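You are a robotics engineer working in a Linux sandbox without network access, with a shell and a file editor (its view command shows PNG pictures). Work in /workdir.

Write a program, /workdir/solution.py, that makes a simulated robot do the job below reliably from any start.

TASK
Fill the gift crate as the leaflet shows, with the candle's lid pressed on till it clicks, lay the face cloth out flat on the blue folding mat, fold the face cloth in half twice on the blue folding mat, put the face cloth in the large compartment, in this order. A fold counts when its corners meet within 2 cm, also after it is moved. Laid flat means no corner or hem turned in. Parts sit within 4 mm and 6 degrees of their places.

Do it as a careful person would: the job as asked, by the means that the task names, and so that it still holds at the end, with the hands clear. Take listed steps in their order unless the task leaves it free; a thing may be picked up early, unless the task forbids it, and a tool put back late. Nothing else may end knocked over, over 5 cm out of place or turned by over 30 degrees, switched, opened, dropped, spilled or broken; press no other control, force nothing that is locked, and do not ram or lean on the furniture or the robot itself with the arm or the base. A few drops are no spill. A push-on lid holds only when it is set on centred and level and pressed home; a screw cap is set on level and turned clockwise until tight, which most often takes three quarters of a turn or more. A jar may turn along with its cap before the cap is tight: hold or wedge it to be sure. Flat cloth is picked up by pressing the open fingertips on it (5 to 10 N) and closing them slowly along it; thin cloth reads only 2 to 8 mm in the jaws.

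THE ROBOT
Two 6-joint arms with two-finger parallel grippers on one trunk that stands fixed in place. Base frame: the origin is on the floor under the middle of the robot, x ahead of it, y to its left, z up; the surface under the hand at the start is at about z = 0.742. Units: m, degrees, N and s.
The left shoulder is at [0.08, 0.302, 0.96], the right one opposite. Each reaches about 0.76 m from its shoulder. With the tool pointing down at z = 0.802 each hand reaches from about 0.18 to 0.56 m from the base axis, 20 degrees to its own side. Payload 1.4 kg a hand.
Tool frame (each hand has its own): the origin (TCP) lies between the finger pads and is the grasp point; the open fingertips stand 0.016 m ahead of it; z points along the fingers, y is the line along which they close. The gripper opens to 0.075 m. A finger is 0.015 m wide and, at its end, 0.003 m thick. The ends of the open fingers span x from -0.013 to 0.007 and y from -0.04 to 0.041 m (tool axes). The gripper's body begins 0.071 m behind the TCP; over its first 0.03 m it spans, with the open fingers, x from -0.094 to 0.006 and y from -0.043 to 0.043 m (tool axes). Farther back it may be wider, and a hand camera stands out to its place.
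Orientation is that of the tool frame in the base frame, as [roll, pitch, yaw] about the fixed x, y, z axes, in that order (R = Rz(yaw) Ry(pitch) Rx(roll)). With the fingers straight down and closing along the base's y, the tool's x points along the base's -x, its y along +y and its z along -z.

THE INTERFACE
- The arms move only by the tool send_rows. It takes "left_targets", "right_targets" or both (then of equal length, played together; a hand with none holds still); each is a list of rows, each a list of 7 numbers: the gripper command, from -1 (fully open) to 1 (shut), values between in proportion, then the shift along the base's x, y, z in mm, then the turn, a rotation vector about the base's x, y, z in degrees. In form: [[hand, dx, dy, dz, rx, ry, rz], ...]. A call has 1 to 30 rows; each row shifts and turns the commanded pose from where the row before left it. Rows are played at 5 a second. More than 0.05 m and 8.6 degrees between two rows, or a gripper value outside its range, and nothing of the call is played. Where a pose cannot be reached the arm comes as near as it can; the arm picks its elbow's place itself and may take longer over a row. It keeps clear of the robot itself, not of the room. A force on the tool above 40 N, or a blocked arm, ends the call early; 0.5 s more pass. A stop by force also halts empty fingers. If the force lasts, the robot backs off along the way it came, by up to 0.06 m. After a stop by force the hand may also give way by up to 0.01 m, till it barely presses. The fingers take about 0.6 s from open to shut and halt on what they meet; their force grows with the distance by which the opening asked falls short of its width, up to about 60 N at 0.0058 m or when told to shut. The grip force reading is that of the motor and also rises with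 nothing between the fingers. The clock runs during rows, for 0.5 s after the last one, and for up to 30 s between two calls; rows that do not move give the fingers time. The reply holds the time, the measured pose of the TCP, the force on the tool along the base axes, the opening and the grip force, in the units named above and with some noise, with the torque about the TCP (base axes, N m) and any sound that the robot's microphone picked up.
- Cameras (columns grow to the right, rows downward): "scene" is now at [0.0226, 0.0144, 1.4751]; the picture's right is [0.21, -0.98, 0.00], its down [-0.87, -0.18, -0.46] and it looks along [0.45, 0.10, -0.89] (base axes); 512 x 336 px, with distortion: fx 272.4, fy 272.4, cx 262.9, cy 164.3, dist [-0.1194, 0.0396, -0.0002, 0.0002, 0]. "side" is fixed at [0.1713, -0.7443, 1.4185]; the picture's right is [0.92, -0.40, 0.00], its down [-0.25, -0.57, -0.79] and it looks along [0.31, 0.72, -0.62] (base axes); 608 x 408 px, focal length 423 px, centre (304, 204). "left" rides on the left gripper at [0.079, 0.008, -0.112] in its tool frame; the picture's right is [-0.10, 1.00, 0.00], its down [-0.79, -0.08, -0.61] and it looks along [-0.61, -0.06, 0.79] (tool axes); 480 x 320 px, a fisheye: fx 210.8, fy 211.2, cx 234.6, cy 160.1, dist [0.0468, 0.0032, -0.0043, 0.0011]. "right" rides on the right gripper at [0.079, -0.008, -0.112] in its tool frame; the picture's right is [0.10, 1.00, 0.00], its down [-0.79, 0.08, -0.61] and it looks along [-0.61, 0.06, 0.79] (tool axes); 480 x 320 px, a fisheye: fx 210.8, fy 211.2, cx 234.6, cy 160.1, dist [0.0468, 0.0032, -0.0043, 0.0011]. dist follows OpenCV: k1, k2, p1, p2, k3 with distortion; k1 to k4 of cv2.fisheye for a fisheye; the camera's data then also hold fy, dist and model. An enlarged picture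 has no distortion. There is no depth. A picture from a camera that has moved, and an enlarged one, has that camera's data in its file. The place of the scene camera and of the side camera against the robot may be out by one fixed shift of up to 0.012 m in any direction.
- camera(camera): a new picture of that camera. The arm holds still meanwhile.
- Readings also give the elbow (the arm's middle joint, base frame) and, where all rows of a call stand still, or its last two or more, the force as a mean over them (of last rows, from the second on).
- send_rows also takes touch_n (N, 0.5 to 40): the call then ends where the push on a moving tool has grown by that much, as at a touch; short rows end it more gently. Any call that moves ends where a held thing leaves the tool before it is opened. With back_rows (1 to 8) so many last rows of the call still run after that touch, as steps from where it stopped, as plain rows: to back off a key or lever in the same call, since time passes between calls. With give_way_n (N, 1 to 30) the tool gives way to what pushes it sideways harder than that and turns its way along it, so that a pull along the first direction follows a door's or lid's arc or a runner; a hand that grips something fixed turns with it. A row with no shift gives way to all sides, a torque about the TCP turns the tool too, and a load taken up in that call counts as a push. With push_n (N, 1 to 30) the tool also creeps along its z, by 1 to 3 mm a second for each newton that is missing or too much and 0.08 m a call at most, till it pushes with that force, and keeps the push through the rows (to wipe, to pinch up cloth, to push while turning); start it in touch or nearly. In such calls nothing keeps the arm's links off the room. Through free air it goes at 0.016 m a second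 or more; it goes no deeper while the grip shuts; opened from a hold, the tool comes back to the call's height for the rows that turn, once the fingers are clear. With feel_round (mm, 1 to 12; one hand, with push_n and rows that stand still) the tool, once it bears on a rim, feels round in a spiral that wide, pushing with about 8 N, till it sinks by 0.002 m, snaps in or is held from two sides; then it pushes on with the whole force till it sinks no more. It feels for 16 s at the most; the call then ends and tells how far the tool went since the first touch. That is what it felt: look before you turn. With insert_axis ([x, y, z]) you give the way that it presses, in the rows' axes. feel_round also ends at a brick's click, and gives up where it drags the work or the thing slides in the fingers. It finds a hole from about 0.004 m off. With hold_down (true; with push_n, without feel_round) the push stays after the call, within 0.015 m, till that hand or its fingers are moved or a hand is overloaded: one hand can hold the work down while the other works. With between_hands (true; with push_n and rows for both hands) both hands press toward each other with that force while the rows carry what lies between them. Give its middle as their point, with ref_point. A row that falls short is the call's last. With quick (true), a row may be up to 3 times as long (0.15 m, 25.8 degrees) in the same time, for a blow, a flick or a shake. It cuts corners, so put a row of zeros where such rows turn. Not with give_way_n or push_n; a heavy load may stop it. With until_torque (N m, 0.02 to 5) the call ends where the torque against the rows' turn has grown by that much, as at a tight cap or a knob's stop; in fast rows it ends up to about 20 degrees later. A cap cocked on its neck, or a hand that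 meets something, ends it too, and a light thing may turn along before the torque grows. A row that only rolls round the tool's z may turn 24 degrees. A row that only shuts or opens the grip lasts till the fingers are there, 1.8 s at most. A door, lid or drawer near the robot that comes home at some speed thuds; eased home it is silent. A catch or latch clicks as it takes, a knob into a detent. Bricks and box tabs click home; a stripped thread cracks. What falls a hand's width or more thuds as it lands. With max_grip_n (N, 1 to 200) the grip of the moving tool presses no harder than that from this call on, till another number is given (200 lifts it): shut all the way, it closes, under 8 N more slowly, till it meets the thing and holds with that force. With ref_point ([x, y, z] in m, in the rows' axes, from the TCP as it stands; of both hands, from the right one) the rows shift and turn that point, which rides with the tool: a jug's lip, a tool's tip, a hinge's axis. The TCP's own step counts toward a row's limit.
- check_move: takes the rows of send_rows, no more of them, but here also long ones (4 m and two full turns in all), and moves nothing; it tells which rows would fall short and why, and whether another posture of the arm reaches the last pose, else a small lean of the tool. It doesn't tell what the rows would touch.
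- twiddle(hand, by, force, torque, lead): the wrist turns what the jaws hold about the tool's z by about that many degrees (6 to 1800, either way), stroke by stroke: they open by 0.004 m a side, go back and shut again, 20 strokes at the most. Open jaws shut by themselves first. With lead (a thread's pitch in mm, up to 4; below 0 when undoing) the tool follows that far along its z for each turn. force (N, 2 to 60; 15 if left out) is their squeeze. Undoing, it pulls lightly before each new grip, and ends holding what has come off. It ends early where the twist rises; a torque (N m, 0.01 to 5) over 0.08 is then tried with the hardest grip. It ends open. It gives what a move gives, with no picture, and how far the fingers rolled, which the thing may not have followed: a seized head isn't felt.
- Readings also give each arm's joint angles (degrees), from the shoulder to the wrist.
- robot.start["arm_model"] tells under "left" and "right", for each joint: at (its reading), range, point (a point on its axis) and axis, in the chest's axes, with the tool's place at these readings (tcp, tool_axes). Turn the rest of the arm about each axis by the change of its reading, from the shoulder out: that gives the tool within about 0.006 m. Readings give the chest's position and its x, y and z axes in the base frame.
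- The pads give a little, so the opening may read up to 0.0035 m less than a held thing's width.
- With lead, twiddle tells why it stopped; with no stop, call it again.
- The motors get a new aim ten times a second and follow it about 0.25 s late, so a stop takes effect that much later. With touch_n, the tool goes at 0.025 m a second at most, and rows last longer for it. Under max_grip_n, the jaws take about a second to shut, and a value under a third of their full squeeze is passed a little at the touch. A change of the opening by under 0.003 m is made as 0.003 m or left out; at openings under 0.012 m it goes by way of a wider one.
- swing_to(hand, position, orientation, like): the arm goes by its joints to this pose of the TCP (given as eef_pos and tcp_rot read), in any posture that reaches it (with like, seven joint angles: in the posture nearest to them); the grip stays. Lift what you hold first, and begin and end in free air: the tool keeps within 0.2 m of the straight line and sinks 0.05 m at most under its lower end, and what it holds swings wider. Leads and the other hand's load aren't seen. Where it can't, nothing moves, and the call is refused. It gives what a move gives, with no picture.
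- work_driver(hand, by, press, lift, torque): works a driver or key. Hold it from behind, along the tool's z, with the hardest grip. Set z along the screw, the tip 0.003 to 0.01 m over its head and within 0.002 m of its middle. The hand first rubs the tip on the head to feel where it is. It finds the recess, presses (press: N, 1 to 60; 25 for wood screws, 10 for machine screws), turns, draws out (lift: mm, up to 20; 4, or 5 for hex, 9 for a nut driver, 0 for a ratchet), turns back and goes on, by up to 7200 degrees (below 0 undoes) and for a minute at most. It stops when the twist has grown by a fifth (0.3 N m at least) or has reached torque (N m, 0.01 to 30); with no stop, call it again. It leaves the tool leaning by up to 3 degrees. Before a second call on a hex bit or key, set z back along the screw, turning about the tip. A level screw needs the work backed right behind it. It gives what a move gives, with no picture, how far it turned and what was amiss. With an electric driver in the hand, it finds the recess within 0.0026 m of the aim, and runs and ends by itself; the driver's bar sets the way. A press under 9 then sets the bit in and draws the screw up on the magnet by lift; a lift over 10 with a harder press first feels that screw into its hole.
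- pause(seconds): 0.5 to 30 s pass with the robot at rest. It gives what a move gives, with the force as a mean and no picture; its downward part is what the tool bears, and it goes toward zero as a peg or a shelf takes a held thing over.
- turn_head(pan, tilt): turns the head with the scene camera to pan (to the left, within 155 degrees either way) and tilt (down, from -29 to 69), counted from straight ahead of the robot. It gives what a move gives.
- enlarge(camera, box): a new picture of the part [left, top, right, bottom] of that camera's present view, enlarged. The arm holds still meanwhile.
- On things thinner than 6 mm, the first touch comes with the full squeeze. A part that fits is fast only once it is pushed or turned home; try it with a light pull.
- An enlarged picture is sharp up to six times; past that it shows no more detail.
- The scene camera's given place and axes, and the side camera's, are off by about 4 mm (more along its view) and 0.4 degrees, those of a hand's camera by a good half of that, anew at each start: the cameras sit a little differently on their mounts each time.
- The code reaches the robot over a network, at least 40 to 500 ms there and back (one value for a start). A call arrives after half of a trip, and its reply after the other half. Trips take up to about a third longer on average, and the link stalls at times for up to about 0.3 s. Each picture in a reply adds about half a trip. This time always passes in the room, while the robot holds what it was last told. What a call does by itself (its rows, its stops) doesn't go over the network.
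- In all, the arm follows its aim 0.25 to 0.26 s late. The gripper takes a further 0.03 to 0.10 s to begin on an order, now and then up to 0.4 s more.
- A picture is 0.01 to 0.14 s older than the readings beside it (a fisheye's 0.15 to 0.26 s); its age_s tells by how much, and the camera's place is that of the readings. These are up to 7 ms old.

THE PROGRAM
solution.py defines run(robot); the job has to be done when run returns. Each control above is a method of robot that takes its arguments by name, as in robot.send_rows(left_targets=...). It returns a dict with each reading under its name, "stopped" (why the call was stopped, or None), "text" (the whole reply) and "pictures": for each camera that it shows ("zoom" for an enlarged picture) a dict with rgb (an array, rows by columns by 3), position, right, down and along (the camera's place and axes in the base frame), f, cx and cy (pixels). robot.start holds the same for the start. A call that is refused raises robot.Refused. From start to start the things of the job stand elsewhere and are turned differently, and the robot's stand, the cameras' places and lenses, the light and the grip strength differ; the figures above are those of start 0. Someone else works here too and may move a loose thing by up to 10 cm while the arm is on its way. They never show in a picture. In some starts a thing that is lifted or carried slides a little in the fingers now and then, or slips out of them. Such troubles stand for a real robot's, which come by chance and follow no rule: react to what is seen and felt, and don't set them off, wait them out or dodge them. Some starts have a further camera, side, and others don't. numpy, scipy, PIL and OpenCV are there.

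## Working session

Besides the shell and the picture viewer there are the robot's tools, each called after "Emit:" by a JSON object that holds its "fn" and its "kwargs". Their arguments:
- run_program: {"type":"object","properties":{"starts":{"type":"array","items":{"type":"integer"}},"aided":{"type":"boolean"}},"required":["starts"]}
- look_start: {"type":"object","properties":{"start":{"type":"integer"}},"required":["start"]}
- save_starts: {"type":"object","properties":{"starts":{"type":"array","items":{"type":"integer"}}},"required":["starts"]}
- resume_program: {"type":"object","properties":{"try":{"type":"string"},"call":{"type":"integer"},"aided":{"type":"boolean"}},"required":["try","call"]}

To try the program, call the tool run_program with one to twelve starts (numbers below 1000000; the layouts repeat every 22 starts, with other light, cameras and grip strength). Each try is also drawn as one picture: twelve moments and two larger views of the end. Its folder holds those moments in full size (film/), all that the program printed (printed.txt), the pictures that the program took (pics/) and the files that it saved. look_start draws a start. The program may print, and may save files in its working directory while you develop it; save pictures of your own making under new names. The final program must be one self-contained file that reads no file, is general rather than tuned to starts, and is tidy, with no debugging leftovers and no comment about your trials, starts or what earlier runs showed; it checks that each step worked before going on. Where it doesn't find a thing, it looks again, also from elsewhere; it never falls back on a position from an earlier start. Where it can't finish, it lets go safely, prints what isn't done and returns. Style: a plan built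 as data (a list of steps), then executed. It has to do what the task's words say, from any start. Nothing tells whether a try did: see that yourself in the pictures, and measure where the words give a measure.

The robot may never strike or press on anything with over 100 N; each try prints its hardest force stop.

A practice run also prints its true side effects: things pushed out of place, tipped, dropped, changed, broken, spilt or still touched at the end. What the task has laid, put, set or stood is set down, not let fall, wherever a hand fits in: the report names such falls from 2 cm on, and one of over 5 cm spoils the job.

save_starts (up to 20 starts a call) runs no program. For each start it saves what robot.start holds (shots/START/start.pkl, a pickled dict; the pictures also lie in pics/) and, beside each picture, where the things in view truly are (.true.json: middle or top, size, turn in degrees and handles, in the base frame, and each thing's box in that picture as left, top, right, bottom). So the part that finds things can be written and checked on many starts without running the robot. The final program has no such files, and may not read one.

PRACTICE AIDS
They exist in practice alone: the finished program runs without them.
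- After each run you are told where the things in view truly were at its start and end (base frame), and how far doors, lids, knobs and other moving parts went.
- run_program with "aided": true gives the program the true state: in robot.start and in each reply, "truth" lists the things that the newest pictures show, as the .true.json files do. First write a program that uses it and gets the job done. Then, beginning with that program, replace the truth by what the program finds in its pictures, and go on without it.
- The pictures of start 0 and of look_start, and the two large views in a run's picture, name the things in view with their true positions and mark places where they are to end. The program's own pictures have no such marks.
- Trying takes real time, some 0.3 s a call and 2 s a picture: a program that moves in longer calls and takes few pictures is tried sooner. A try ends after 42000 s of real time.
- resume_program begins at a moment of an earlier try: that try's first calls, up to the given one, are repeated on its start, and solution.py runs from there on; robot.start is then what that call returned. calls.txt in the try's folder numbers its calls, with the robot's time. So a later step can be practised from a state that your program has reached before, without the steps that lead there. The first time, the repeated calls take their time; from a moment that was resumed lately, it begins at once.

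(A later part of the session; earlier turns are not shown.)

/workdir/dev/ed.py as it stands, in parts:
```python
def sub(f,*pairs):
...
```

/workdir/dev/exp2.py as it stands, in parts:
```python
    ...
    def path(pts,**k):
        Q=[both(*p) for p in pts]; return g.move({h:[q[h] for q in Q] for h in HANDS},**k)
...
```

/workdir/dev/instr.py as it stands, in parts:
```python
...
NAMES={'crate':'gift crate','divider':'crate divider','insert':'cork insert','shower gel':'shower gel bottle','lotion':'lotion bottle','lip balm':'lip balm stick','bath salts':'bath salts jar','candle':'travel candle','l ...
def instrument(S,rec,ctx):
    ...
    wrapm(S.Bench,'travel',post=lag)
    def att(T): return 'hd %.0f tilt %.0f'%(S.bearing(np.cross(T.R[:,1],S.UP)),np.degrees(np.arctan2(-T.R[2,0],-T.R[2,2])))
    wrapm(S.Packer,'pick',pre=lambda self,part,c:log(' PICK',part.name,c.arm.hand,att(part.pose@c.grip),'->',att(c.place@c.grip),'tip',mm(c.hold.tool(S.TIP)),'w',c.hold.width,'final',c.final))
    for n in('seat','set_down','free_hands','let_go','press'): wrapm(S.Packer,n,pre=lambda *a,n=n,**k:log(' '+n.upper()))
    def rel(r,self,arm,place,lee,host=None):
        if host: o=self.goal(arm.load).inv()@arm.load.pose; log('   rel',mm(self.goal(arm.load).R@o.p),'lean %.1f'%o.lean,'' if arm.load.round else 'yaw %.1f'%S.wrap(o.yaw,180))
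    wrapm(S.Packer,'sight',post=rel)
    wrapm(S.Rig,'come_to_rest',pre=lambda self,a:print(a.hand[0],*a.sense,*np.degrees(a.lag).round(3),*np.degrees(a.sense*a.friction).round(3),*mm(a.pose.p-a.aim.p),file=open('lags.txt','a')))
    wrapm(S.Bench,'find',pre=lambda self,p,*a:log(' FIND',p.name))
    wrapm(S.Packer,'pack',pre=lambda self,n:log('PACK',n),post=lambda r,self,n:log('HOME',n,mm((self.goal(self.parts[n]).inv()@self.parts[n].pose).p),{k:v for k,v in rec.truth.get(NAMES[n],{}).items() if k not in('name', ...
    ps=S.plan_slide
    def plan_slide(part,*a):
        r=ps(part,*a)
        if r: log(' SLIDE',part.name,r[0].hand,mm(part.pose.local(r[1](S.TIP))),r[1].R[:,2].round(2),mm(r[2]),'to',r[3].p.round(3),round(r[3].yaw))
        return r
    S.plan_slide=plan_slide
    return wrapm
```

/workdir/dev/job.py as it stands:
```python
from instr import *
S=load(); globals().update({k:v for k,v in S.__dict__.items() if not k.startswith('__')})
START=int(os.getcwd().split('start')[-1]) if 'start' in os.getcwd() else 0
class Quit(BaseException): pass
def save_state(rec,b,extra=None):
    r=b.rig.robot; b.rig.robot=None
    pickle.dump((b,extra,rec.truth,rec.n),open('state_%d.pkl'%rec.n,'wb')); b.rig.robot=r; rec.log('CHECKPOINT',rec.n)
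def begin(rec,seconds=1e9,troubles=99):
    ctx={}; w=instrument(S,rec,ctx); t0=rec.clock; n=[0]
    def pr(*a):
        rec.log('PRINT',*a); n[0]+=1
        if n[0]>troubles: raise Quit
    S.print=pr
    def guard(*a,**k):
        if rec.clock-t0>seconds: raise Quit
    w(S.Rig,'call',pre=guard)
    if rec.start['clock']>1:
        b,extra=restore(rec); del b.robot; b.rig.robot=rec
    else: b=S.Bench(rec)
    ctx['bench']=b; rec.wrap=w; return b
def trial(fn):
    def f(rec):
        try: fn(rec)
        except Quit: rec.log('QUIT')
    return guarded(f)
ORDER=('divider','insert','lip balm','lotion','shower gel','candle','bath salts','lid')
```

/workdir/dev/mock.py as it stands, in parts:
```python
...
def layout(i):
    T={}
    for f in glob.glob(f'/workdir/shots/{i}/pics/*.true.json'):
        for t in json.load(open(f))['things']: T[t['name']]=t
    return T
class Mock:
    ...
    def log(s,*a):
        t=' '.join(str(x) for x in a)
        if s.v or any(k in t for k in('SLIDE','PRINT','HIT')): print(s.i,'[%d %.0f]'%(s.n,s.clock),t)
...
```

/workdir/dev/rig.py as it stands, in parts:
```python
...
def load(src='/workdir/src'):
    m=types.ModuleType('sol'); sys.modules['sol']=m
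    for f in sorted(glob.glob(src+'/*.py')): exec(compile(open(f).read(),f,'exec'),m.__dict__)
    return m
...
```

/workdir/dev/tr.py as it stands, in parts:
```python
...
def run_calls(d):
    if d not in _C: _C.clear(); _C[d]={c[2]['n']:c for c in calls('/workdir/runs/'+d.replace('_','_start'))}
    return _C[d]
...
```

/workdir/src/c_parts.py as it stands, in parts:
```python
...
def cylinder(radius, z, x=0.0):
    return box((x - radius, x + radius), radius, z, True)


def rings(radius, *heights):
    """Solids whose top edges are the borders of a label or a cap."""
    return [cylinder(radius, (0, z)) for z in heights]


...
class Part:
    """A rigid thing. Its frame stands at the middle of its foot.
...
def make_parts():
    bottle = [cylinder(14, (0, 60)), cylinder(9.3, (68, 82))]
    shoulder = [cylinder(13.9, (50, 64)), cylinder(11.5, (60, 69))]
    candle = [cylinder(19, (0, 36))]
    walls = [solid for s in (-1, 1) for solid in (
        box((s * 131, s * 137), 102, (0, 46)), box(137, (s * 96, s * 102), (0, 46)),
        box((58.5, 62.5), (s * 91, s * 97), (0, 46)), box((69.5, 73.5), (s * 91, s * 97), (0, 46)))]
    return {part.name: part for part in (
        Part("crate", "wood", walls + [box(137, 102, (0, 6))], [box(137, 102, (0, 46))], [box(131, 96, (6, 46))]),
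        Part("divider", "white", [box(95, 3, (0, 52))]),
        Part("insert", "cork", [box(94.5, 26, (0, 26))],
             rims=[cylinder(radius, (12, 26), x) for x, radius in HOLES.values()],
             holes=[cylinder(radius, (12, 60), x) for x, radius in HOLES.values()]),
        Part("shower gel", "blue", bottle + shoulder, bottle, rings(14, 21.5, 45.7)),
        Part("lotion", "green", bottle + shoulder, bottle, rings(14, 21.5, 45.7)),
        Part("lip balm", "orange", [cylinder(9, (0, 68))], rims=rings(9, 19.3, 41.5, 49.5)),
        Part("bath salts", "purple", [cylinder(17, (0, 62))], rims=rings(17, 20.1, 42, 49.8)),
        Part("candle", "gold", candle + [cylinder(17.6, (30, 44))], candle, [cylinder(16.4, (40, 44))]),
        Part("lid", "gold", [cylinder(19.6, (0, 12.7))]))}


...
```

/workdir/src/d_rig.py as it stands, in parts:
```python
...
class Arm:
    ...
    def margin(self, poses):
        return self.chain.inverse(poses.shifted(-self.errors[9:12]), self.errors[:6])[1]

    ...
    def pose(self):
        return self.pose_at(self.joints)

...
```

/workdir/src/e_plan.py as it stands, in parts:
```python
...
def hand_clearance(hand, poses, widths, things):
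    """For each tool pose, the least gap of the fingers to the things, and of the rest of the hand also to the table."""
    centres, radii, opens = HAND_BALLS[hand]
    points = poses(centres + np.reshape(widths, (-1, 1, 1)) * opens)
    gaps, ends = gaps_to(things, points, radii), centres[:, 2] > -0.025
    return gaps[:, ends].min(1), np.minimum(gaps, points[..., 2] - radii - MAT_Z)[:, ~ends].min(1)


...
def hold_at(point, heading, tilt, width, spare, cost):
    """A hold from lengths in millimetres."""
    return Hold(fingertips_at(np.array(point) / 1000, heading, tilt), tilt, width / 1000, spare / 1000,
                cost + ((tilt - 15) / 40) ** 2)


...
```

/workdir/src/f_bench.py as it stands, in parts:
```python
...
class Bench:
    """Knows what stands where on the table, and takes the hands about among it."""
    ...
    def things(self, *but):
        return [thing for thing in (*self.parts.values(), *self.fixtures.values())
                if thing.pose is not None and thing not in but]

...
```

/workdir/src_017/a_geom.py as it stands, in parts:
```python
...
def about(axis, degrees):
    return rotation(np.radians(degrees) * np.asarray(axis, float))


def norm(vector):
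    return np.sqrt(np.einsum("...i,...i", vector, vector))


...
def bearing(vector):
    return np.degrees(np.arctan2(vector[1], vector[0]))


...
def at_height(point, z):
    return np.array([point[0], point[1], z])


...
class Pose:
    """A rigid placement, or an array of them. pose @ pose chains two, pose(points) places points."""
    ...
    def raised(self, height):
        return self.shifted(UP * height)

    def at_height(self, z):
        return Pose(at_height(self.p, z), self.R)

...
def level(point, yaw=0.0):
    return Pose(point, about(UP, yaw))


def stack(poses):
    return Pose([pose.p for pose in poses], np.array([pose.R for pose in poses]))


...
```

```bash
cd /workdir/dev; cat instr.py rig.py; cat sum.sh lg.sh
```

```text
"""dev logging by monkeypatching"""
from rig import *
NAMES={'crate':'gift crate','divider':'crate divider','insert':'cork insert','shower gel':'shower gel bottle','lotion':'lotion bottle','lip balm':'lip balm stick','bath salts':'bath salts jar','candle':'travel candle','lid':'candle lid'}
def instrument(S,rec,ctx):
    log=rec.log; S.print=lambda *a:log('PRINT',*a); tf=open('tracks.pkl','wb')
    mm=lambda v:(np.asarray(v)*1000).round(1)
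    def verr(part,pose):
        t=rec.truth.get(NAMES[part.name]); b=ctx.get('bench')
        if t is None or b is None: return ''
        off=np.array(rec.truth['blue folding mat']['top']); p=b.mat.local(pose(part.middle))+off
        y='' if part.round else ' yaw %.1f'%S.wrap(pose.yaw-b.mat.yaw-t['yaw']-90*(part.name=='crate'),180)
        return 'err %s%s lean %.1f/%s'%(mm(p-t['centre']),y,pose.lean,t['tilt'])
    tr=S.track
    def track(view,part,guess,unc,others=()):
        s=tr(view,part,guess,unc,others)
        if not ctx.get('quiet'):
            log('   track',part.name,'q %.2f'%s.quality,'moved',mm(s.pose(part.middle)-guess(part.middle)),'%.1f°'%guess.angle_to(s.pose),verr(part,s.pose))
            pickle.dump(dict(n=getattr(view,'n',None),cam=getattr(view,'cam',None),gains=getattr(view,'g',1),view=(view.pose.p,view.pose.R),part=part.name,guess=(guess.p,guess.R),unc=unc,pose=(s.pose.p,s.pose.R),q=s.quality,others={o.name:(o.pose.p,o.pose.R) for o in others if o.pose is not None}),tf); tf.flush()
        return s
    S.track=track
    sp=S.spot
    def spot(view,part,others,upright):
        ctx['quiet']=1; s=sp(view,part,others,upright); ctx['quiet']=0
        if s and s.quality>.4: log('   spot',part.name,'q %.2f'%s.quality,verr(part,s.pose))
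        return s
    S.spot=spot
    def safe(hook,*a,**k):
        try: hook and hook(*a,**k)
        except Exception as e: log('HOOKERR',repr(e))
    def wrapm(cls,name,pre=None,post=None):
        f=getattr(cls,name)
        def g(self,*a,**k):
            safe(pre,self,*a,**k)
            r=f(self,*a,**k)
            safe(post,r,self,*a,**k)
            return r
        setattr(cls,name,g)
    def tag(v,self,camera,*a,**k): v.n=rec.n; v.cam=camera; v.g=self.gains[camera]
    wrapm(S.Rig,'look',post=tag)
    def st(r,self,arm,pose,*a,**k):
        pose=pose[-1] if isinstance(pose,list) else pose
        log('   guide',arm.hand[0],'z %.4f off'%pose.p[2],mm(arm.pose.p-pose.p),np.degrees(S.rotvec(arm.pose.R@pose.R.T)).round(1),'F',arm.force.round(),'o',arm.opening)
    wrapm(S.Rig,'guide',post=st)
    wrapm(S.Rig,'grip',post=lambda r,self,w,*a,**k:log('   grip',{h:(round(float(x),4),self.arms[h].opening,self.reply.get(h+'_grasp_force')) for h,x in w.items()}))
    def lag(r,self,t,*a,**k):
        for h in t: a=self.arms[h]; log('   travel',h[0],t[h].p.round(3),'m %.1f'%a.margin(t[h]),'lag',np.degrees(a.chain.inverse(a.command)[0]-a.chain.inverse(a.reading)[0]).round(2),'o',a.opening)
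    wrapm(S.Bench,'travel',post=lag)
    def att(T): return 'hd %.0f tilt %.0f'%(S.bearing(np.cross(T.R[:,1],S.UP)),np.degrees(np.arctan2(-T.R[2,0],-T.R[2,2])))
    wrapm(S.Packer,'pick',pre=lambda self,part,c:log(' PICK',part.name,c.arm.hand,att(part.pose@c.grip),'->',att(c.place@c.grip),'tip',mm(c.hold.tool(S.TIP)),'w',c.hold.width,'final',c.final))
    for n in('seat','set_down','free_hands','let_go','press'): wrapm(S.Packer,n,pre=lambda *a,n=n,**k:log(' '+n.upper()))
    def rel(r,self,arm,place,lee,host=None):
        if host: o=self.goal(arm.load).inv()@arm.load.pose; log('   rel',mm(self.goal(arm.load).R@o.p),'lean %.1f'%o.lean,'' if arm.load.round else 'yaw %.1f'%S.wrap(o.yaw,180))
    wrapm(S.Packer,'sight',post=rel)
    wrapm(S.Rig,'come_to_rest',pre=lambda self,a:print(a.hand[0],*a.sense,*np.degrees(a.lag).round(3),*np.degrees(a.sense*a.friction).round(3),*mm(a.pose.p-a.aim.p),file=open('lags.txt','a')))
    wrapm(S.Bench,'find',pre=lambda self,p:log(' FIND',p.name))
    wrapm(S.Packer,'pack',pre=lambda self,n:log('PACK',n),post=lambda r,self,n:log('HOME',n,mm((self.goal(self.parts[n]).inv()@self.parts[n].pose).p),{k:v for k,v in rec.truth.get(NAMES[n],{}).items() if k not in('name','size','box')}))
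    ps=S.plan_slide
    def plan_slide(part,*a):
        r=ps(part,*a)
        if r: log(' SLIDE',part.name,r[0].hand,mm(part.pose.local(r[1](S.TIP))),r[1].R[:,2].round(2),mm(r[2]),'to',r[3].p.round(3),round(r[3].yaw))
        return r
    S.plan_slide=plan_slide
    return wrapm
"""dev helpers: load src as one module, record calls, replay them"""
import os
for k in('OMP_NUM_THREADS','OPENBLAS_NUM_THREADS'): os.environ[k]='1'
import glob,sys,types,pickle,time,traceback,numpy as np,cv2
np.set_printoptions(precision=4,suppress=True,linewidth=200)
def load(src='/workdir/src'):
    m=types.ModuleType('sol'); sys.modules['sol']=m
    for f in sorted(glob.glob(src+'/*.py')): exec(compile(open(f).read(),f,'exec'),m.__dict__)
    return m
def pack(r):
    r=dict(r); r['pictures']={k:{**p,'rgb':cv2.imencode('.png',p['rgb'],[cv2.IMWRITE_PNG_COMPRESSION,1])[1]} for k,p in r['pictures'].items()}; return r
def unpack(r):
    r=dict(r); r['pictures']={k:{**p,'rgb':cv2.imdecode(p['rgb'],1)} for k,p in r['pictures'].items()}; return r
class Rec:
    def __init__(s,robot):
        s.r=robot; s.start=robot.start; s.Refused=robot.Refused; s.n=0; s.clock=s.start.get('clock',0); s.truth={}
        s.f=open('calls.pkl','wb'); s.t=open('log.txt','w'); s.t0=time.time(); s._save('start',{},s.start)
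    def _save(s,name,k,r):
        for t in r.get('truth',[]): s.truth[t['name']]=t
        pickle.dump((name,k,{**pack(r),'n':s.n}),s.f); s.f.flush()
    def log(s,*a): print(f'[{s.n} {s.clock:.0f}s]',*a,file=s.t,flush=True)
    def __getattr__(s,name):
        if name.startswith('__'): raise AttributeError(name)
        def f(**k):
            r=getattr(s.r,name)(**k); s.n+=1; s.clock=r.get('clock',s.clock); s._save(name,k,r)
            extra=[l for l in r['text'].split('\n') if not l.startswith(('left_','right_','clock','chest','head','left joints','right joints','taken','stops so far','stopped in')) and 'times; it' not in l]
            if r['stopped'] or extra: s.log('  !',name,r['stopped'],extra)
            return r
        return f
def calls(d):
    f=open(d+'/calls.pkl','rb'); o=[]
    while True:
        try: o.append(pickle.load(f))
        except Exception: return o
def guarded(fn):
    def run(robot):
        rec=Rec(robot)
        try: fn(rec)
        except Exception: rec.log(traceback.format_exc()); print('EXC',traceback.format_exc()[-200:])
        rec.log('END wall %.0f cpu %.0f'%(time.time()-rec.t0,time.process_time()))
    return run

class Replay:
    """stands in for Rec, answering from a recording"""
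    def __init__(s,d):
        s.C=calls(d); s.n=0; s.truth={}; s.start=s._get(); s.Refused=RuntimeError; s.clock=0
    def _get(s):
        r=unpack(s.C[s.n][2])
        for t in r.get('truth',[]): s.truth[t['name']]=t
        return r
    def log(s,*a): pass
    def __getattr__(s,name):
        if name.startswith('__'): raise AttributeError(name)
        def f(**k):
            s.n+=1; assert s.C[s.n][0]==name,(s.n,name,s.C[s.n][0]); return s._get()
        return f
def checkpoint(rec,g,extra,name=None):
    r=g.robot; g.robot=None
    pickle.dump((g,extra,rec.truth,rec.n),open(name or 'state_%d.pkl'%rec.n,'wb')); g.robot=r; rec.log('CHECKPOINT',rec.n)
def restore(rec):
    """finds the checkpoint whose readings match robot.start"""
    best=None
    for f in glob.glob('/workdir/runs/*/state_*.pkl'):
        d=os.path.dirname(f); n=int(f.split('_')[-1][:-4])
        try: t=[float(l.split()[1]) for l in open(d+'/calls.txt') if l.split()[0]==str(n)][0]
        except Exception: continue
        if d.split('start')[-1]!=os.getcwd().split('start')[-1]: continue
        e=abs(t-rec.start['clock'])
        if best is None or e<best[0]: best=(e,f)
    g,extra,truth,n=pickle.load(open(best[1],'rb')); g.robot=rec; rec.n=n; rec.truth={**truth,**rec.truth}; rec.log('restored',best)
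    return g,extra
# sum.sh RUN [pattern]: one-screen digest of a batch
for d in /workdir/runs/$1_start*; do echo "== ${d##*start}: $(grep -E "${2:-PRINT|  ! |SLIDE|HOME|QUIT|Traceback|Error}" $d/log.txt | sed -E 's/HOME ([a-z ]+) \[.*/+\1/; s/(SLIDE [a-z]+).*/\1/; s/; the commanded pose is now the measured one//; s/send_rows//; s/ +/ /g' | cut -c1-130 | tr '\n' ' ')"; done
# lg.sh 014_23 from to [exclude]; of two fits of one part in one picture only the better is shown
awk -F'[][ ]' -v a=$2 -v b=$3 '$2>=a && $2<=b' /workdir/runs/${1/_/_start}/log.txt | grep -vE "${4:-NOTHING}" | sed -E 's/ +/ /g; s/\[ /[/g; s/ \]/]/g; s/([ [-])0\./\1./g; s/^\[([0-9]+) [0-9]+s\]/\1/; s/ lag \[[^]]*\]//; s/\.([] ])/\1/g; s/track //; s/moved //; s/guide //' | cut -c1-130
```

```bash
cd /workdir/dev; python3 - <<'E'
from ed import sub
sub('src/c_parts.py','Part("lid", "gold", [cylinder(19.6, (0, 12.7))], rims=rings(17.8, 0))','Part("lid", "gold", [cylinder(19.6, (0, 12.7))])')
sub('dev/instr.py',"pre=lambda self,p:log(' FIND',p.name)","pre=lambda self,p,*a:log(' FIND',p.name)")
E
cat tr.py rp.py refit.py; cat mock.py
```

```text
"""tr.py cols scale 012_23:calls ... : overlays of the logged fits (RE=1: refit with current code)"""
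import sys; sys.path.insert(0,'/workdir/dev')
from job import *
from show import sheet
_C={}
def run_calls(d):
    if d not in _C: _C.clear(); _C[d]={c[2]['n']:c for c in calls('/workdir/runs/'+d.replace('_','_start'))}
    return _C[d]
def fits(d):
    f=open('/workdir/runs/'+d.replace('_','_start')+'/tracks.pkl','rb'); o=[]
    while True:
        try: o.append({**pickle.load(f),'d':d})
        except Exception: return o
def view_of(t):
    r=unpack(run_calls(t['d'])[t['n']][2]); v=View(list(r['pictures'].values())[0],t['gains']); v.pose=Pose(*t['view']); v.truth={x['name']:x for x in r.get('truth',[])}; return v
def world_of(t):
    P=make_parts(); P['holder']=Part("holder","",[box(45,25,(0,17))])
    for n,p in t['others'].items():
        if n in P: P[n].pose=Pose(*p)
    for n in('divider','insert','candle'): P[n].seated_in=P[n].pose is not None and P['crate'].pose is not None and abs(P['crate'].pose.local(P[n].pose.p)-(.09,0,0)).max()<.09 and P[n].pose.p[2]<.766 and P['crate']
    return P
def overlay(v,part,pose,others=(),im=None):
    if im is None: im=(np.clip(v.rgb,0,1)*255).astype(np.uint8).copy()
    others=[o for o in others if o is not part and o.pose is not None]
    p,_=part.edges(pose,v.pose.p,others); u=v.project(p); u=u[v.contains(u,4)&~v.lookup(v.fingers,u)]
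    sl,gaps=edge_profiles(v,part,pose,np.zeros(6),others,np.zeros((6,6)))[:2]
    if sl is None: return im
    for (x,y),g in zip(u,gaps[:,gaps.shape[1]//2]): cv2.circle(im,(int(x*8+.5),int(y*8+.5)),7,(0,255,255) if abs(g)<1.3 else (255,0,0),-1,cv2.LINE_AA,3)
    return im
if __name__=='__main__':
    cols=int(sys.argv[1]); sc=float(sys.argv[2]); ims={}
    for a in sys.argv[3:]:
        d,sel=(a+':1-9999').split(':')[:2]
        for t in fits(d):
            if any(int(p.split('-')[0])<=t['n']<=int(p.split('-')[-1]) for p in sel.split(',')):
                v=view_of(t); P=world_of(t); k=f"{d} #{t['n']}"; pose=Pose(*t['pose'])
                if os.environ.get('RE'): pose=track(v,P[t['part']],Pose(*t['guess']),t['unc'],P.values()).pose
                ims[k]=overlay(v,P[t['part']],pose,P.values(),ims.get(k))
    sheet(list(ims.items()),'/workdir/view/a.png',cols,int(480*sc),int(320*sc)); print(len(ims))
"""replay a run's calibration to get its Bench"""
from job import *
def bench_of(d,survey=True):
    r=Replay('/workdir/runs/'+d.replace('_','_start')); b=S.Bench(r); b.calibrate()
    if survey: b.survey()
    return b,r
"""refit.py runs...: redo the logged hand-camera fits with the current code; errors of load minus host, before and after"""
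from tr import *
R={}
for d in sys.argv[1:]:
    by={}
    for t in fits(d):
        if t['cam']!='scene': by.setdefault(t['n'],{}).setdefault(t['part'],t)
    for n,ts in by.items():
        v=view_of(next(iter(ts.values()))); e={}
        for name,t in ts.items():
            T=v.truth.get(NAMES[name])
            if not T or name in('crate','divider'): continue
            P=world_of(t); s=track(v,P[name],Pose(*t['guess']),t['unc'],P.values())
            e[name]=[np.r_[(p(P[name].middle)-T['centre'])*1000,p.lean-T['tilt'],q] for p,q in((Pose(*t['pose']),t['q']),(s.pose,s.quality))]
        if len(ts)==1 and e: R.setdefault(name+' alone',[]).append(e[name])
        if len(e)==2:
            a,b=e.values(); R.setdefault('-'.join(e),[]).append([np.r_[x[:3]-y[:3],x[3:],y[4]] for x,y in zip(a,b)])
for k,l in sorted(R.items()):
    l=np.array(l); print('%-18s %3d'%(k,len(l)),'  >  '.join(' '.join('%4.1f±%.1f'%(m,s) for m,s in zip(np.median(l[:,i,:4],0),l[:,i,:4].std(0)))+' q'+str(l[:,i,4:].mean(0).round(2)) for i in(0,1)))
"""kinematic dry run with perfect perception"""
import sys; sys.path.insert(0,'/workdir/dev')
from instr import *
import json
from scipy.spatial.transform import Rotation as Rot
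def layout(i):
    T={}
    for f in glob.glob(f'/workdir/shots/{i}/pics/*.true.json'):
        for t in json.load(open(f))['things']: T[t['name']]=t
    return T
class Mock:
    Refused=RuntimeError
    def __init__(s,S,i,verbose):
        s.S=S; s.start=pickle.load(open(f'/workdir/shots/{i}/start.pkl','rb')); s.n=0; s.clock=0; s.truth={}; s.v=verbose; s.i=i
        s.P={h:S.read_pose(s.start,h) for h in S.HANDS}; s.o={h:.075 for h in S.HANDS}; s.stop={h:0 for h in S.HANDS}; s.worst=1
    def log(s,*a):
        t=' '.join(str(x) for x in a)
        if s.v or any(k in t for k in('SLIDE','PRINT','HIT')): print(s.i,'[%d %.0f]'%(s.n,s.clock),t)
    def reply(s):
        r=dict(stopped=None,text=s.__dict__.pop('snd',''),pictures={})
        for h,P in s.P.items(): r.update({h+'_eef_pos':P.p,h+'_tcp_rot':Rot.from_matrix(P.R).as_euler('xyz',True),h+'_opening':s.o[h],h+'_wrist_force':[0,0,0],h+'_joint angles':0})
        return r
    def send_rows(s,**k):
        S=s.S; s.n+=1
        for h in S.HANDS:
            for r in k.get(h+'_targets',[]):
                assert S.norm(np.array(r[1:4]))<=50 and S.norm(np.array(r[4:]))<=8.6,r
                s.P[h]=S.Pose(s.P[h].p+np.array(r[1:4])/1000,S.rotation(np.radians(r[4:]))@s.P[h].R); s.o[h]=max((1-r[0])*.0375,s.stop[h])
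                a=s.b.arms[h]; T=a.pose_at(a.chain.inverse(s.P[h])[0])
                for t in s.b.things(a.load):
                    f,b=S.hand_clearance(h,S.stack([T]),s.o[h],[t]); l=S.gaps_to([t],(T@a.held)(a.load.hull),0).min() if a.load and t.name!=S.FITS[a.load.name].host and t.name not in('holder','candle') else 1
                    if min(f[0]+.007*(s.o[h]<.001),b[0],l)<-.0025: s.log('HIT',h,t.name,f,b,l)
        s.clock+=.5+.2*max(len(k.get(h+'_targets',[])) for h in S.HANDS)
        if 'push_n' in k: s.snd='heard: snap'
        if 'feel_round' in k: s.P['right']=s.P['right'].raised(-.008)
        return s.reply()
    def swing_to(s,**k): return s.reply()
    pause=swing_to
def dry(i,verbose=False,shift=0):
    S=load(); T=layout(i); m=Mock(S,i,verbose); b=m.b=S.Bench(m); os.chdir('/tmp')
    for a in b.arms.values(): a.errors[9]=shift/1000; a.errors[3]=np.radians(shift/4.4)
    S.GEAR_PLAY[:]=0
    for a in b.arms.values(): a.friction*=0
    S.track=lambda v,p,g,u,o=():S.Sighting(g,1.,100)
    S.Rig.look=lambda *a,**k:types.SimpleNamespace(pose=S.Pose())
    w=instrument(S,m,{}); b.mat=S.level(T['blue folding mat']['top'])
    w(S.Packer,'pick',pre=lambda self,p,c:m.stop.__setitem__(c.arm.hand,c.hold.width))
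    w(S.Packer,'let_go',post=lambda r,self,a:m.stop.__setitem__(a.hand,0))
    for n,p in b.parts.items(): t=T[NAMES[n]]; p.pose=S.level(S.at_height(t['centre'],t['foot_top_z'][0]),t['yaw']+90*(n=='crate'))
    b.fixtures['holder'].pose=b.parts['divider'].pose.at_height(.74); b.fixtures['heap'].pose=S.level(S.at_height(T['face cloth']['centre'],.74))
    b.fixtures['leaflet'].pose=S.level(b.mat([.29+.08*(i==19),0,0]))@S.Pose(R=S.about(S.EY,15))
    b.rig.move(S.PARKED); k=S.Packer(b); t=time.process_time()
    try:
        for n in('divider','insert','lip balm','lotion','shower gel','candle','bath salts','lid'): k.pack(n)
    except S.Failed as e: print('FAILED',e)
    print(i,'clock %.0f cpu %.1f'%(m.clock,time.process_time()-t))
if __name__=='__main__':
    if len(sys.argv)>2: dry(int(sys.argv[2]),True,float(sys.argv[1]))
    else:
        for i in eval(os.environ.get('L','range(22)')): dry(i,False,float(sys.argv[1]))
```

```bash
cd /workdir/dev; grep -n "half=\|def close_look" ../src/*.py | head -3; (for s in -20 20; do (timeout 560 python3 mock.py $s > /tmp/mock_$s.txt 2>&1 &) ; done; sleep 200; for s in -20 20; do echo == $s; grep -v HIT /tmp/mock_$s.txt | cut -c1-130 | head -50; grep HIT /tmp/mock_$s.txt | awk '{print $1,$5,$6}' | sort | uniq -c | head; done)
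```

```text
../src/f_bench.py:103:    def close_look(self, part, poses, leeway=None):
== -20
== 20
```

```bash
sleep 60; ps aux | grep mock | head; cat /tmp/mock_20.txt | head
```

```text
agent     9759  0.0  0.0   7696  3212 ?        S    15:53   0:00 timeout 560 python3 mock.py -20
agent     9761  0.0  0.0   7696  3236 ?        S    15:53   0:00 timeout 560 python3 mock.py 20
agent     9797  0.0  0.0   4320  2684 ?        S    15:57   0:00 grep mock
```

```bash
for i in $(seq 50); do pgrep -f mock.py >/dev/null || break; sleep 6; done; for s in -20 20; do echo == $s; grep -v HIT /tmp/mock_$s.txt | cut -c1-130 | head -50; grep HIT /tmp/mock_$s.txt | awk '{print $1,$5,$6}' | sort | uniq -c | head; done
```

```text
== -20
0 clock 260 cpu 12.6
1 clock 295 cpu 12.7
2 [11 23]  SLIDE insert right [-35.1   2.9  20. ] [ 0.7   0.09 -0.71] [ -37.1 -114.1    0. ] to [ 0.73  -0.343  0.74 ] -15
2 clock 306 cpu 12.8
3 clock 281 cpu 12.8
4 clock 291 cpu 13.7
5 clock 267 cpu 13.7
6 [11 24]  SLIDE insert right [20.1  0.2 20. ] [ 0.76  0.1  -0.64] [ -37.1 -114.1    0. ] to [ 0.728 -0.319  0.74 ] -161
6 clock 307 cpu 13.9
7 [11 23]  SLIDE insert right [-72.    2.2  20. ] [ 0.6  -0.08 -0.79] [ -37.1 -114.1    0. ] to [ 0.704 -0.531  0.74 ] -30
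7 clock 307 cpu 13.3
8 clock 278 cpu 13.1
9 [11 23]  SLIDE insert right [66.2  2.  20. ] [ 0.63 -0.11 -0.77] [-114.1  -37.1    0. ] to [ 0.634 -0.42   0.74 ] -158
9 clock 302 cpu 13.0
10 [11 22]  SLIDE insert right [67.7  3.3 20. ] [ 0.64 -0.1  -0.77] [-48.5 -35.3   0. ] to [ 0.712 -0.38   0.74 ] -128
10 [16 35]  SLIDE insert right [68.3  2.  20. ] [ 0.52 -0.12 -0.84] [-70.5 -97.1   0. ] to [ 0.641 -0.477  0.74 ] -127
10 clock 314 cpu 13.5
11 clock 262 cpu 12.9
12 clock 285 cpu 13.5
13 [1 2]  SLIDE crate right [-106.6    0.1   30. ] [ 0.29 -0.06 -0.95] [-40.   0.   0.] to [ 0.49 -0.38  0.74] 0
13 [23 46]  SLIDE insert right [65.2  2.2 20. ] [ 0.68 -0.19 -0.71] [-97.1 -70.5   0. ] to [ 0.686 -0.526  0.74 ] -159
13 clock 331 cpu 13.9
14 clock 278 cpu 12.8
15 clock 266 cpu 12.2
16 [11 23]  SLIDE insert right [-77.   -6.9  20. ] [ 0.81 -0.31 -0.5 ] [-85.6 -27.8   0. ] to [ 0.657 -0.511  0.74 ] 74
16 clock 324 cpu 13.9
17 clock 281 cpu 12.2
18 clock 267 cpu 12.2
19 [120 260] PRINT lid: there is no way to take the lid as it lies
19 [120 260] PRINT lid: there is no way to take the lid as it lies
19 [120 260] PRINT lid: there is no way to take the lid as it lies
19 [120 260] PRINT lid: there is no way to take the lid as it lies
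19 [120 260] PRINT lid: there is no way to take the lid as it lies
19 [120 260] PRINT lid: there is no way to take the lid as it lies
19 [120 260] PRINT lid: there is no way to take the lid as it lies
19 [120 260] PRINT lid: there is no way to take the lid as it lies
19 [120 260] PRINT lid: there is no way to take the lid as it lies
19 [120 260] PRINT lid: there is no way to take the lid as it lies
19 [120 260] PRINT lid: there is no way to take the lid as it lies
19 [120 260] PRINT lid: there is no way to take the lid as it lies
19 [120 260] PRINT lid: there is no way to take the lid as it lies
19 [120 260] PRINT lid: there is no way to take the lid as it lies
FAILED there is no way to take the lid as it lies
19 clock 260 cpu 17.9
20 clock 284 cpu 12.2
21 [11 22]  SLIDE insert right [28.4  6.9 20. ] [ 0.85 -0.15 -0.5 ] [-97.1 -70.5   0. ] to [ 0.662 -0.467  0.74 ] -88
21 clock 300 cpu 13.6
      4 10 right crate
      1 15 left leaflet
== 20
0 clock 248 cpu 11.7
1 clock 289 cpu 12.6
2 [11 22]  SLIDE insert right [-35.8   2.3  20. ] [ 0.64  0.08 -0.77] [ -37.1 -114.1    0. ] to [ 0.73  -0.343  0.74 ] -15
2 clock 304 cpu 14.0
3 clock 266 cpu 12.4
4 clock 289 cpu 13.6
5 clock 256 cpu 12.8
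6 clock 291 cpu 13.8
7 clock 286 cpu 13.5
8 clock 278 cpu 13.8
9 clock 289 cpu 12.3
10 [11 22]  SLIDE insert right [-78.    5.3  20. ] [ 0.82  0.02 -0.57] [-57.1 -18.5   0. ] to [ 0.709 -0.366  0.74 ] -116
10 clock 297 cpu 13.5
11 clock 263 cpu 13.2
12 clock 284 cpu 13.8
13 [18 37]  SLIDE insert right [21.5  2.  20. ] [ 0.69 -0.17 -0.71] [-70.5 -97.1   0. ] to [ 0.715 -0.559  0.74 ] -160
13 clock 325 cpu 15.5
14 clock 263 cpu 12.4
15 clock 266 cpu 12.8
16 [11 23]  SLIDE insert right [-40.7  -6.1  20. ] [ 0.78 -0.26 -0.57] [-52.9 -72.8   0. ] to [ 0.672 -0.553  0.74 ] 84
16 clock 320 cpu 15.9
17 clock 267 cpu 12.4
18 clock 267 cpu 12.9
19 clock 292 cpu 12.9
20 clock 268 cpu 12.4
21 [11 22]  SLIDE insert right [28.  6. 20.] [ 0.81 -0.14 -0.57] [-70.5 -97.1   0. ] to [ 0.688 -0.494  0.74 ] -86
21 clock 285 cpu 15.0
      1 15 left leaflet
```

```bash
cd /workdir/dev; for s in 0 -8 -14; do L='[19]' python3 mock.py $s 2>&1 | grep -v HIT | sort -u | head -4; done; L='[13]' python3 mock.py 0 2>&1 | sort -u | head; python3 mock.py 0 19 | grep -E "PICK lid"; cat mockc.py | head -40
```

```text
19 [120 257] PRINT lid: there is no way to take the lid as it lies
19 clock 257 cpu 19.3
FAILED there is no way to take the lid as it lies
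19 [120 258] PRINT lid: there is no way to take the lid as it lies
19 clock 258 cpu 18.4
FAILED there is no way to take the lid as it lies
19 [120 258] PRINT lid: there is no way to take the lid as it lies
19 clock 258 cpu 17.7
FAILED there is no way to take the lid as it lies
13 [1 2]  SLIDE crate right [-107.6    0.3   30. ] [ 0.21 -0.05 -0.98] [-40.   0.   0.] to [ 0.49 -0.38  0.74] 0
13 [16 33]  SLIDE insert right [19.8  2.9 20. ] [ 0.8  -0.19 -0.57] [-97.1 -70.5   0. ] to [ 0.688 -0.534  0.74 ] -163
13 clock 316 cpu 14.9
"""reach check of the cloth strokes for all layouts"""
from mock import *
def poly(S,P):
    o=S.Outline.__new__(S.Outline); P=np.array([S.at_height(p,.744) for p in P])
    o.points=np.concatenate([np.linspace(a,b,int(S.norm(b-a)*1000),endpoint=False) for a,b in zip(P,np.roll(P,-1,0))]); o.free=np.ones(len(o.points),bool); o.corners=o.find_corners(); o.middle=o.points.mean(0); return o
def desc(S,s):
    def att(T):
        y=T.R[:,1]*np.sign(s.poses[0].R[:,1]@-s.nip.inward); return '%d/%d/%d'%(S.bearing(y),np.degrees(np.arcsin(y[2])),np.degrees(np.arctan2(-T.R[2,0],-T.R[2,2])))
    return '%s %.1f %s>%s'%(s.arm.hand[0],s.cost,att(s.poses[0]),att(s.poses[-2])) if s.cost<np.inf else s.arm.hand[0]+' NO@%d'%(len(s.poses)-1)
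def dryc(i,shift):
    S=load(); T=layout(i); m=Mock(S,i,0); b=S.Bench(m)
    for a in b.arms.values(): a.errors[9]=shift/1000; a.errors[3]=np.radians(shift/4.4)
    b.mat=mat=S.level(T['blue folding mat']['top']); b.parts['crate'].pose=S.level(mat([-.04*(i==13),-.295,-.002]))
    k=S.Packer(b)
    for n in('divider','insert','lip balm','lotion','shower gel','candle','bath salts','lid'): b.parts[n].pose=k.goal(b.parts[n])
    b.fixtures['leaflet'].pose=S.level(b.mat([.26,0,0]))@S.Pose(R=S.about(S.EY,15))
    f=S.Folder(b); c=np.array(T['face cloth']['own_corners']); c[:,2]=.744; e=S.bearing(c[3]-c[2]); t=time.process_time()
    f.outline=types.SimpleNamespace(middle=np.array(T['face cloth']['centre']),openness=.3,corners=[S.Corner(c[2],S.direction(e+178),0),S.Corner(c[3],S.direction(e-40),0)])
    out=[f.by_two_corners(),f.by_one_corner(3)]
    r=lambda x0,x1,y0,y1:poly(S,mat([(x0,y0,0),(x1,y0,0),(x1,y1,0),(x0,y1,0)]))
    f.outline=r(-.148,.128,-.138,.138); f.outline.openness=.8; out+=[f.by_two_corners(),f.first_fold()]
    f.outline=r(-.144,-.005,-.139,.139); out.append(f.second_fold())
    f.outline=r(-.144,-.005,0,.139); out.append(f.stowing())
    print(i,mat.p[:2],' | '.join(', '.join(desc(S,s) for s in o or[]) for o in out),'%.0fs'%(time.process_time()-t))
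if __name__=='__main__':
    for i in map(int,sys.argv[2:]) if sys.argv[2:] else range(22): dryc(i,float(sys.argv[1]))
```

```bash
cd /workdir/dev; cat > /tmp/ly.py <<'E'
import sys; sys.path.insert(0,'/workdir/dev')
from tr import *
import glob
def state(d,n):
    fs=sorted((int(f.split('_')[-1][:-4]),f) for f in glob.glob('/workdir/runs/'+d.replace('_','_start')+'/state_*.pkl'))
    return pickle.load(open([f for k,f in fs if k<=n][-1],'rb'))[0]
for d,rng,name in (('017_54',range(150,160),'lotion'),('017_63',range(215,232),'bath salts'),('017_89',range(118,128),'lotion')):
    C=run_calls(d)
    for n in rng:
        c=C.get(n)
        if c and c[0] in('enlarge','camera'): print(d,n,c[0],c[1], [ (t['name'],t['tilt']) for t in c[2].get('truth',[]) if t.get('tilt',0)>20])
E
python3 /tmp/ly.py
```

```text
017_54 153 enlarge {'camera': 'scene', 'box': [315, 137, 419, 239]} [('shower gel bottle', 90)]
017_54 154 enlarge {'camera': 'scene', 'box': [110, 106, 219, 232]} [('shower gel bottle', 90)]
017_54 155 enlarge {'camera': 'scene', 'box': [213, 105, 327, 233]} [('shower gel bottle', 90)]
017_54 156 enlarge {'camera': 'scene', 'box': [322, 106, 429, 230]} [('shower gel bottle', 90)]
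017_54 157 enlarge {'camera': 'scene', 'box': [244, 164, 276, 207]} [('shower gel bottle', 90)]
017_54 159 enlarge {'camera': 'right', 'box': [197, 0, 286, 142]} [('shower gel bottle', 90)]
017_63 220 enlarge {'camera': 'scene', 'box': [316, 135, 423, 240]} [('bath salts jar', 90)]
017_63 221 enlarge {'camera': 'scene', 'box': [105, 103, 218, 232]} [('bath salts jar', 90)]
017_63 222 enlarge {'camera': 'scene', 'box': [212, 103, 329, 233]} [('bath salts jar', 90)]
017_63 223 enlarge {'camera': 'scene', 'box': [323, 104, 434, 232]} [('bath salts jar', 90)]
017_63 224 enlarge {'camera': 'scene', 'box': [242, 191, 290, 232]} [('bath salts jar', 90)]
017_63 226 enlarge {'camera': 'right', 'box': [186, 72, 271, 192]} [('bath salts jar', 90)]
017_63 230 enlarge {'camera': 'right', 'box': [151, 43, 309, 199]} [('bath salts jar', 179)]
017_89 120 enlarge {'camera': 'scene', 'box': [321, 141, 413, 230]} [('lotion bottle', 90), ('purple ribbon spool', 90)]
017_89 121 enlarge {'camera': 'scene', 'box': [253, 182, 283, 218]} [('lotion bottle', 90), ('purple ribbon spool', 90)]
017_89 122 enlarge {'camera': 'scene', 'box': [141, 114, 238, 224]} [('lotion bottle', 90), ('purple ribbon spool', 90)]
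017_89 123 enlarge {'camera': 'scene', 'box': [233, 114, 332, 225]} [('lotion bottle', 90), ('purple ribbon spool', 90)]
017_89 124 enlarge {'camera': 'scene', 'box': [327, 115, 419, 222]} [('lotion bottle', 90), ('purple ribbon spool', 90)]
017_89 125 enlarge {'camera': 'scene', 'box': [254, 183, 297, 221]} [('lotion bottle', 90), ('purple ribbon spool', 90)]
017_89 127 enlarge {'camera': 'right', 'box': [191, 52, 276, 202]} [('lotion bottle', 90), ('purple ribbon spool', 90)]
```

```bash
cd /workdir/dev; ls ../runs | awk -F'start' '$2%22==19'; cat > /tmp/l19.py <<'E'
import sys; sys.path.insert(0,'/workdir/dev')
from mock import *
S=load(); T=layout(19); m=Mock(S,19,0); b=S.Bench(m)
for n,p in b.parts.items(): t=T[NAMES[n]]; p.pose=S.level(S.at_height(t['centre'],t['foot_top_z'][0]),t['yaw']+90*(n=='crate')); print(n,p.pose.p)
for k,t in T.items(): 
    if k not in NAMES.values(): print(k,t.get('centre',t.get('top')),t.get('size'))
b.mat=S.level(T['blue folding mat']['top'])
b.fixtures['leaflet'].pose=S.level(b.mat([.29+.08,0,0]))@S.Pose(R=S.about(S.EY,15))
lid=b.parts['lid']; a=b.arms['left']; print('base',a.chain.base,'r',S.norm((lid.pose.p-a.chain.base)[:2]))
out=S.bearing(lid.pose.p-a.chain.base)
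for x in(0,-8,-11,-14):
  for z in(4,6.5,9):
    for tilt in(50,54,56,58,60):
        h=S.hold_at((x,0,z),0,tilt,39.2,16,0); t=S.stack([S.level(lid.pose.p,out)@h.tool])
        print(x,z,tilt,'m %.1f %.1f'%(a.margin(t)[0],a.margin(t.raised(.02))[0]),[round(1000*float(v[0]),1) for v in S.hand_clearance('left',t,.055,b.things(lid))],end=' | ')
    print()
E
python3 /tmp/l19.py
```

```text
012_start41
014_start41
015_start41
016_start41
017_start63
crate [ 0.48 -0.33  0.74]
divider [ 0.456 -0.486  0.745]
insert [ 0.679 -0.195  0.74 ]
shower gel [0.435 0.373 0.74 ]
lotion [0.525 0.217 0.74 ]
lip balm [0.693 0.071 0.74 ]
bath salts [0.588 0.201 0.74 ]
candle [0.684 0.227 0.74 ]
lid [0.783 0.232 0.74 ]
face cloth [0.372, 0.24, 0.761] None
blue folding mat [0.48, -0.035, 0.742] [0.34, 0.33]
large compartment [0.445, -0.33, 0.745] [0.186, 0.186]
divider holder [0.456, -0.486, 0.748] [0.09, 0.05, 0.017]
base [0.06   0.3002 0.9192] r 0.7262095014525768
0 4 50 m -160.2 -159.1 [30.0, 11.0] | 0 4 54 m -103.1 -100.0 [30.0, -0.1] | 0 4 56 m -77.1 -72.9 [30.0, -5.7] | 0 4 58 m -52.9 -47.5 [30.0, -11.3] | 0 4 60 m -30.5 -23.9 [30.0, -16.9] | 
0 6.5 50 m -159.9 -159.2 [30.0, 13.5] | 0 6.5 54 m -102.5 -99.8 [30.0, 2.4] | 0 6.5 56 m -76.4 -72.6 [30.0, -3.2] | 0 6.5 58 m -52.0 -47.1 [30.0, -8.8] | 0 6.5 60 m -29.5 -23.3 [30.0, -14.4] | 
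0 9 50 m -159.6 -159.4 [30.0, 16.0] | 0 9 54 m -102.0 -99.7 [30.0, 4.9] | 0 9 56 m -75.7 -72.4 [30.0, -0.7] | 0 9 58 m -51.2 -46.7 [30.0, -6.3] | 0 9 60 m -28.5 -22.8 [30.0, -11.9] | 
-8 4 50 m -122.8 -121.7 [30.0, 10.8] | -8 4 54 m -66.6 -63.5 [30.0, -0.1] | -8 4 56 m -41.1 -36.8 [30.0, -5.7] | -8 4 58 m -17.2 -11.9 [30.0, -11.3] | -8 4 60 m 1.2 2.7 [30.0, -16.9] | 
-8 6.5 50 m -122.5 -121.8 [30.0, 10.8] | -8 6.5 54 m -66.0 -63.3 [30.0, 2.4] | -8 6.5 56 m -40.3 -36.5 [30.0, -3.2] | -8 6.5 58 m -16.4 -11.4 [30.0, -8.8] | -8 6.5 60 m 1.5 2.9 [30.0, -14.4] | 
-8 9 50 m -122.2 -122.0 [30.0, 10.8] | -8 9 54 m -65.5 -63.2 [30.0, 4.9] | -8 9 56 m -39.7 -36.3 [30.0, -0.7] | -8 9 58 m -15.6 -11.1 [30.0, -6.3] | -8 9 60 m 1.7 3.0 [30.0, -11.9] | 
-11 4 50 m -109.0 -107.9 [30.0, 8.9] | -11 4 54 m -53.1 -49.9 [30.0, -0.1] | -11 4 56 m -27.7 -23.4 [30.0, -5.7] | -11 4 58 m -4.0 0.4 [30.0, -11.3] | -11 4 60 m 4.1 5.3 [30.0, -16.9] | 
-11 6.5 50 m -108.6 -108.0 [30.0, 8.9] | -11 6.5 54 m -52.5 -49.8 [30.0, 2.4] | -11 6.5 56 m -27.0 -23.2 [30.0, -3.2] | -11 6.5 58 m -3.2 0.5 [30.0, -8.8] | -11 6.5 60 m 4.3 5.4 [30.0, -14.4] | 
-11 9 50 m -108.4 -108.1 [30.0, 8.9] | -11 9 54 m -52.0 -49.7 [30.0, 4.9] | -11 9 56 m -26.3 -22.9 [30.0, -0.7] | -11 9 58 m -2.3 0.6 [30.0, -6.3] | -11 9 60 m 4.5 5.5 [30.0, -11.9] | 
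-14 4 50 m -95.2 -94.1 [30.0, 7.1] | -14 4 54 m -39.6 -36.5 [30.0, -0.1] | -14 4 56 m -14.4 -10.1 [30.0, -5.7] | -14 4 58 m 2.2 3.4 [30.0, -11.3] | -14 4 60 m 6.5 7.5 [30.0, -16.9] | 
-14 6.5 50 m -94.8 -94.2 [30.0, 7.1] | -14 6.5 54 m -39.1 -36.3 [30.0, 2.4] | -14 6.5 56 m -13.7 -9.8 [30.0, -3.2] | -14 6.5 58 m 2.4 3.5 [30.0, -8.8] | -14 6.5 60 m 6.6 7.6 [30.0, -14.4] | 
-14 9 50 m -94.6 -94.3 [30.0, 7.1] | -14 9 54 m -38.5 -36.2 [30.0, 4.9] | -14 9 56 m -13.0 -9.6 [30.0, -0.7] | -14 9 58 m 2.6 3.6 [30.0, -6.3] | -14 9 60 m 6.8 7.7 [30.0, -11.9] | 
```

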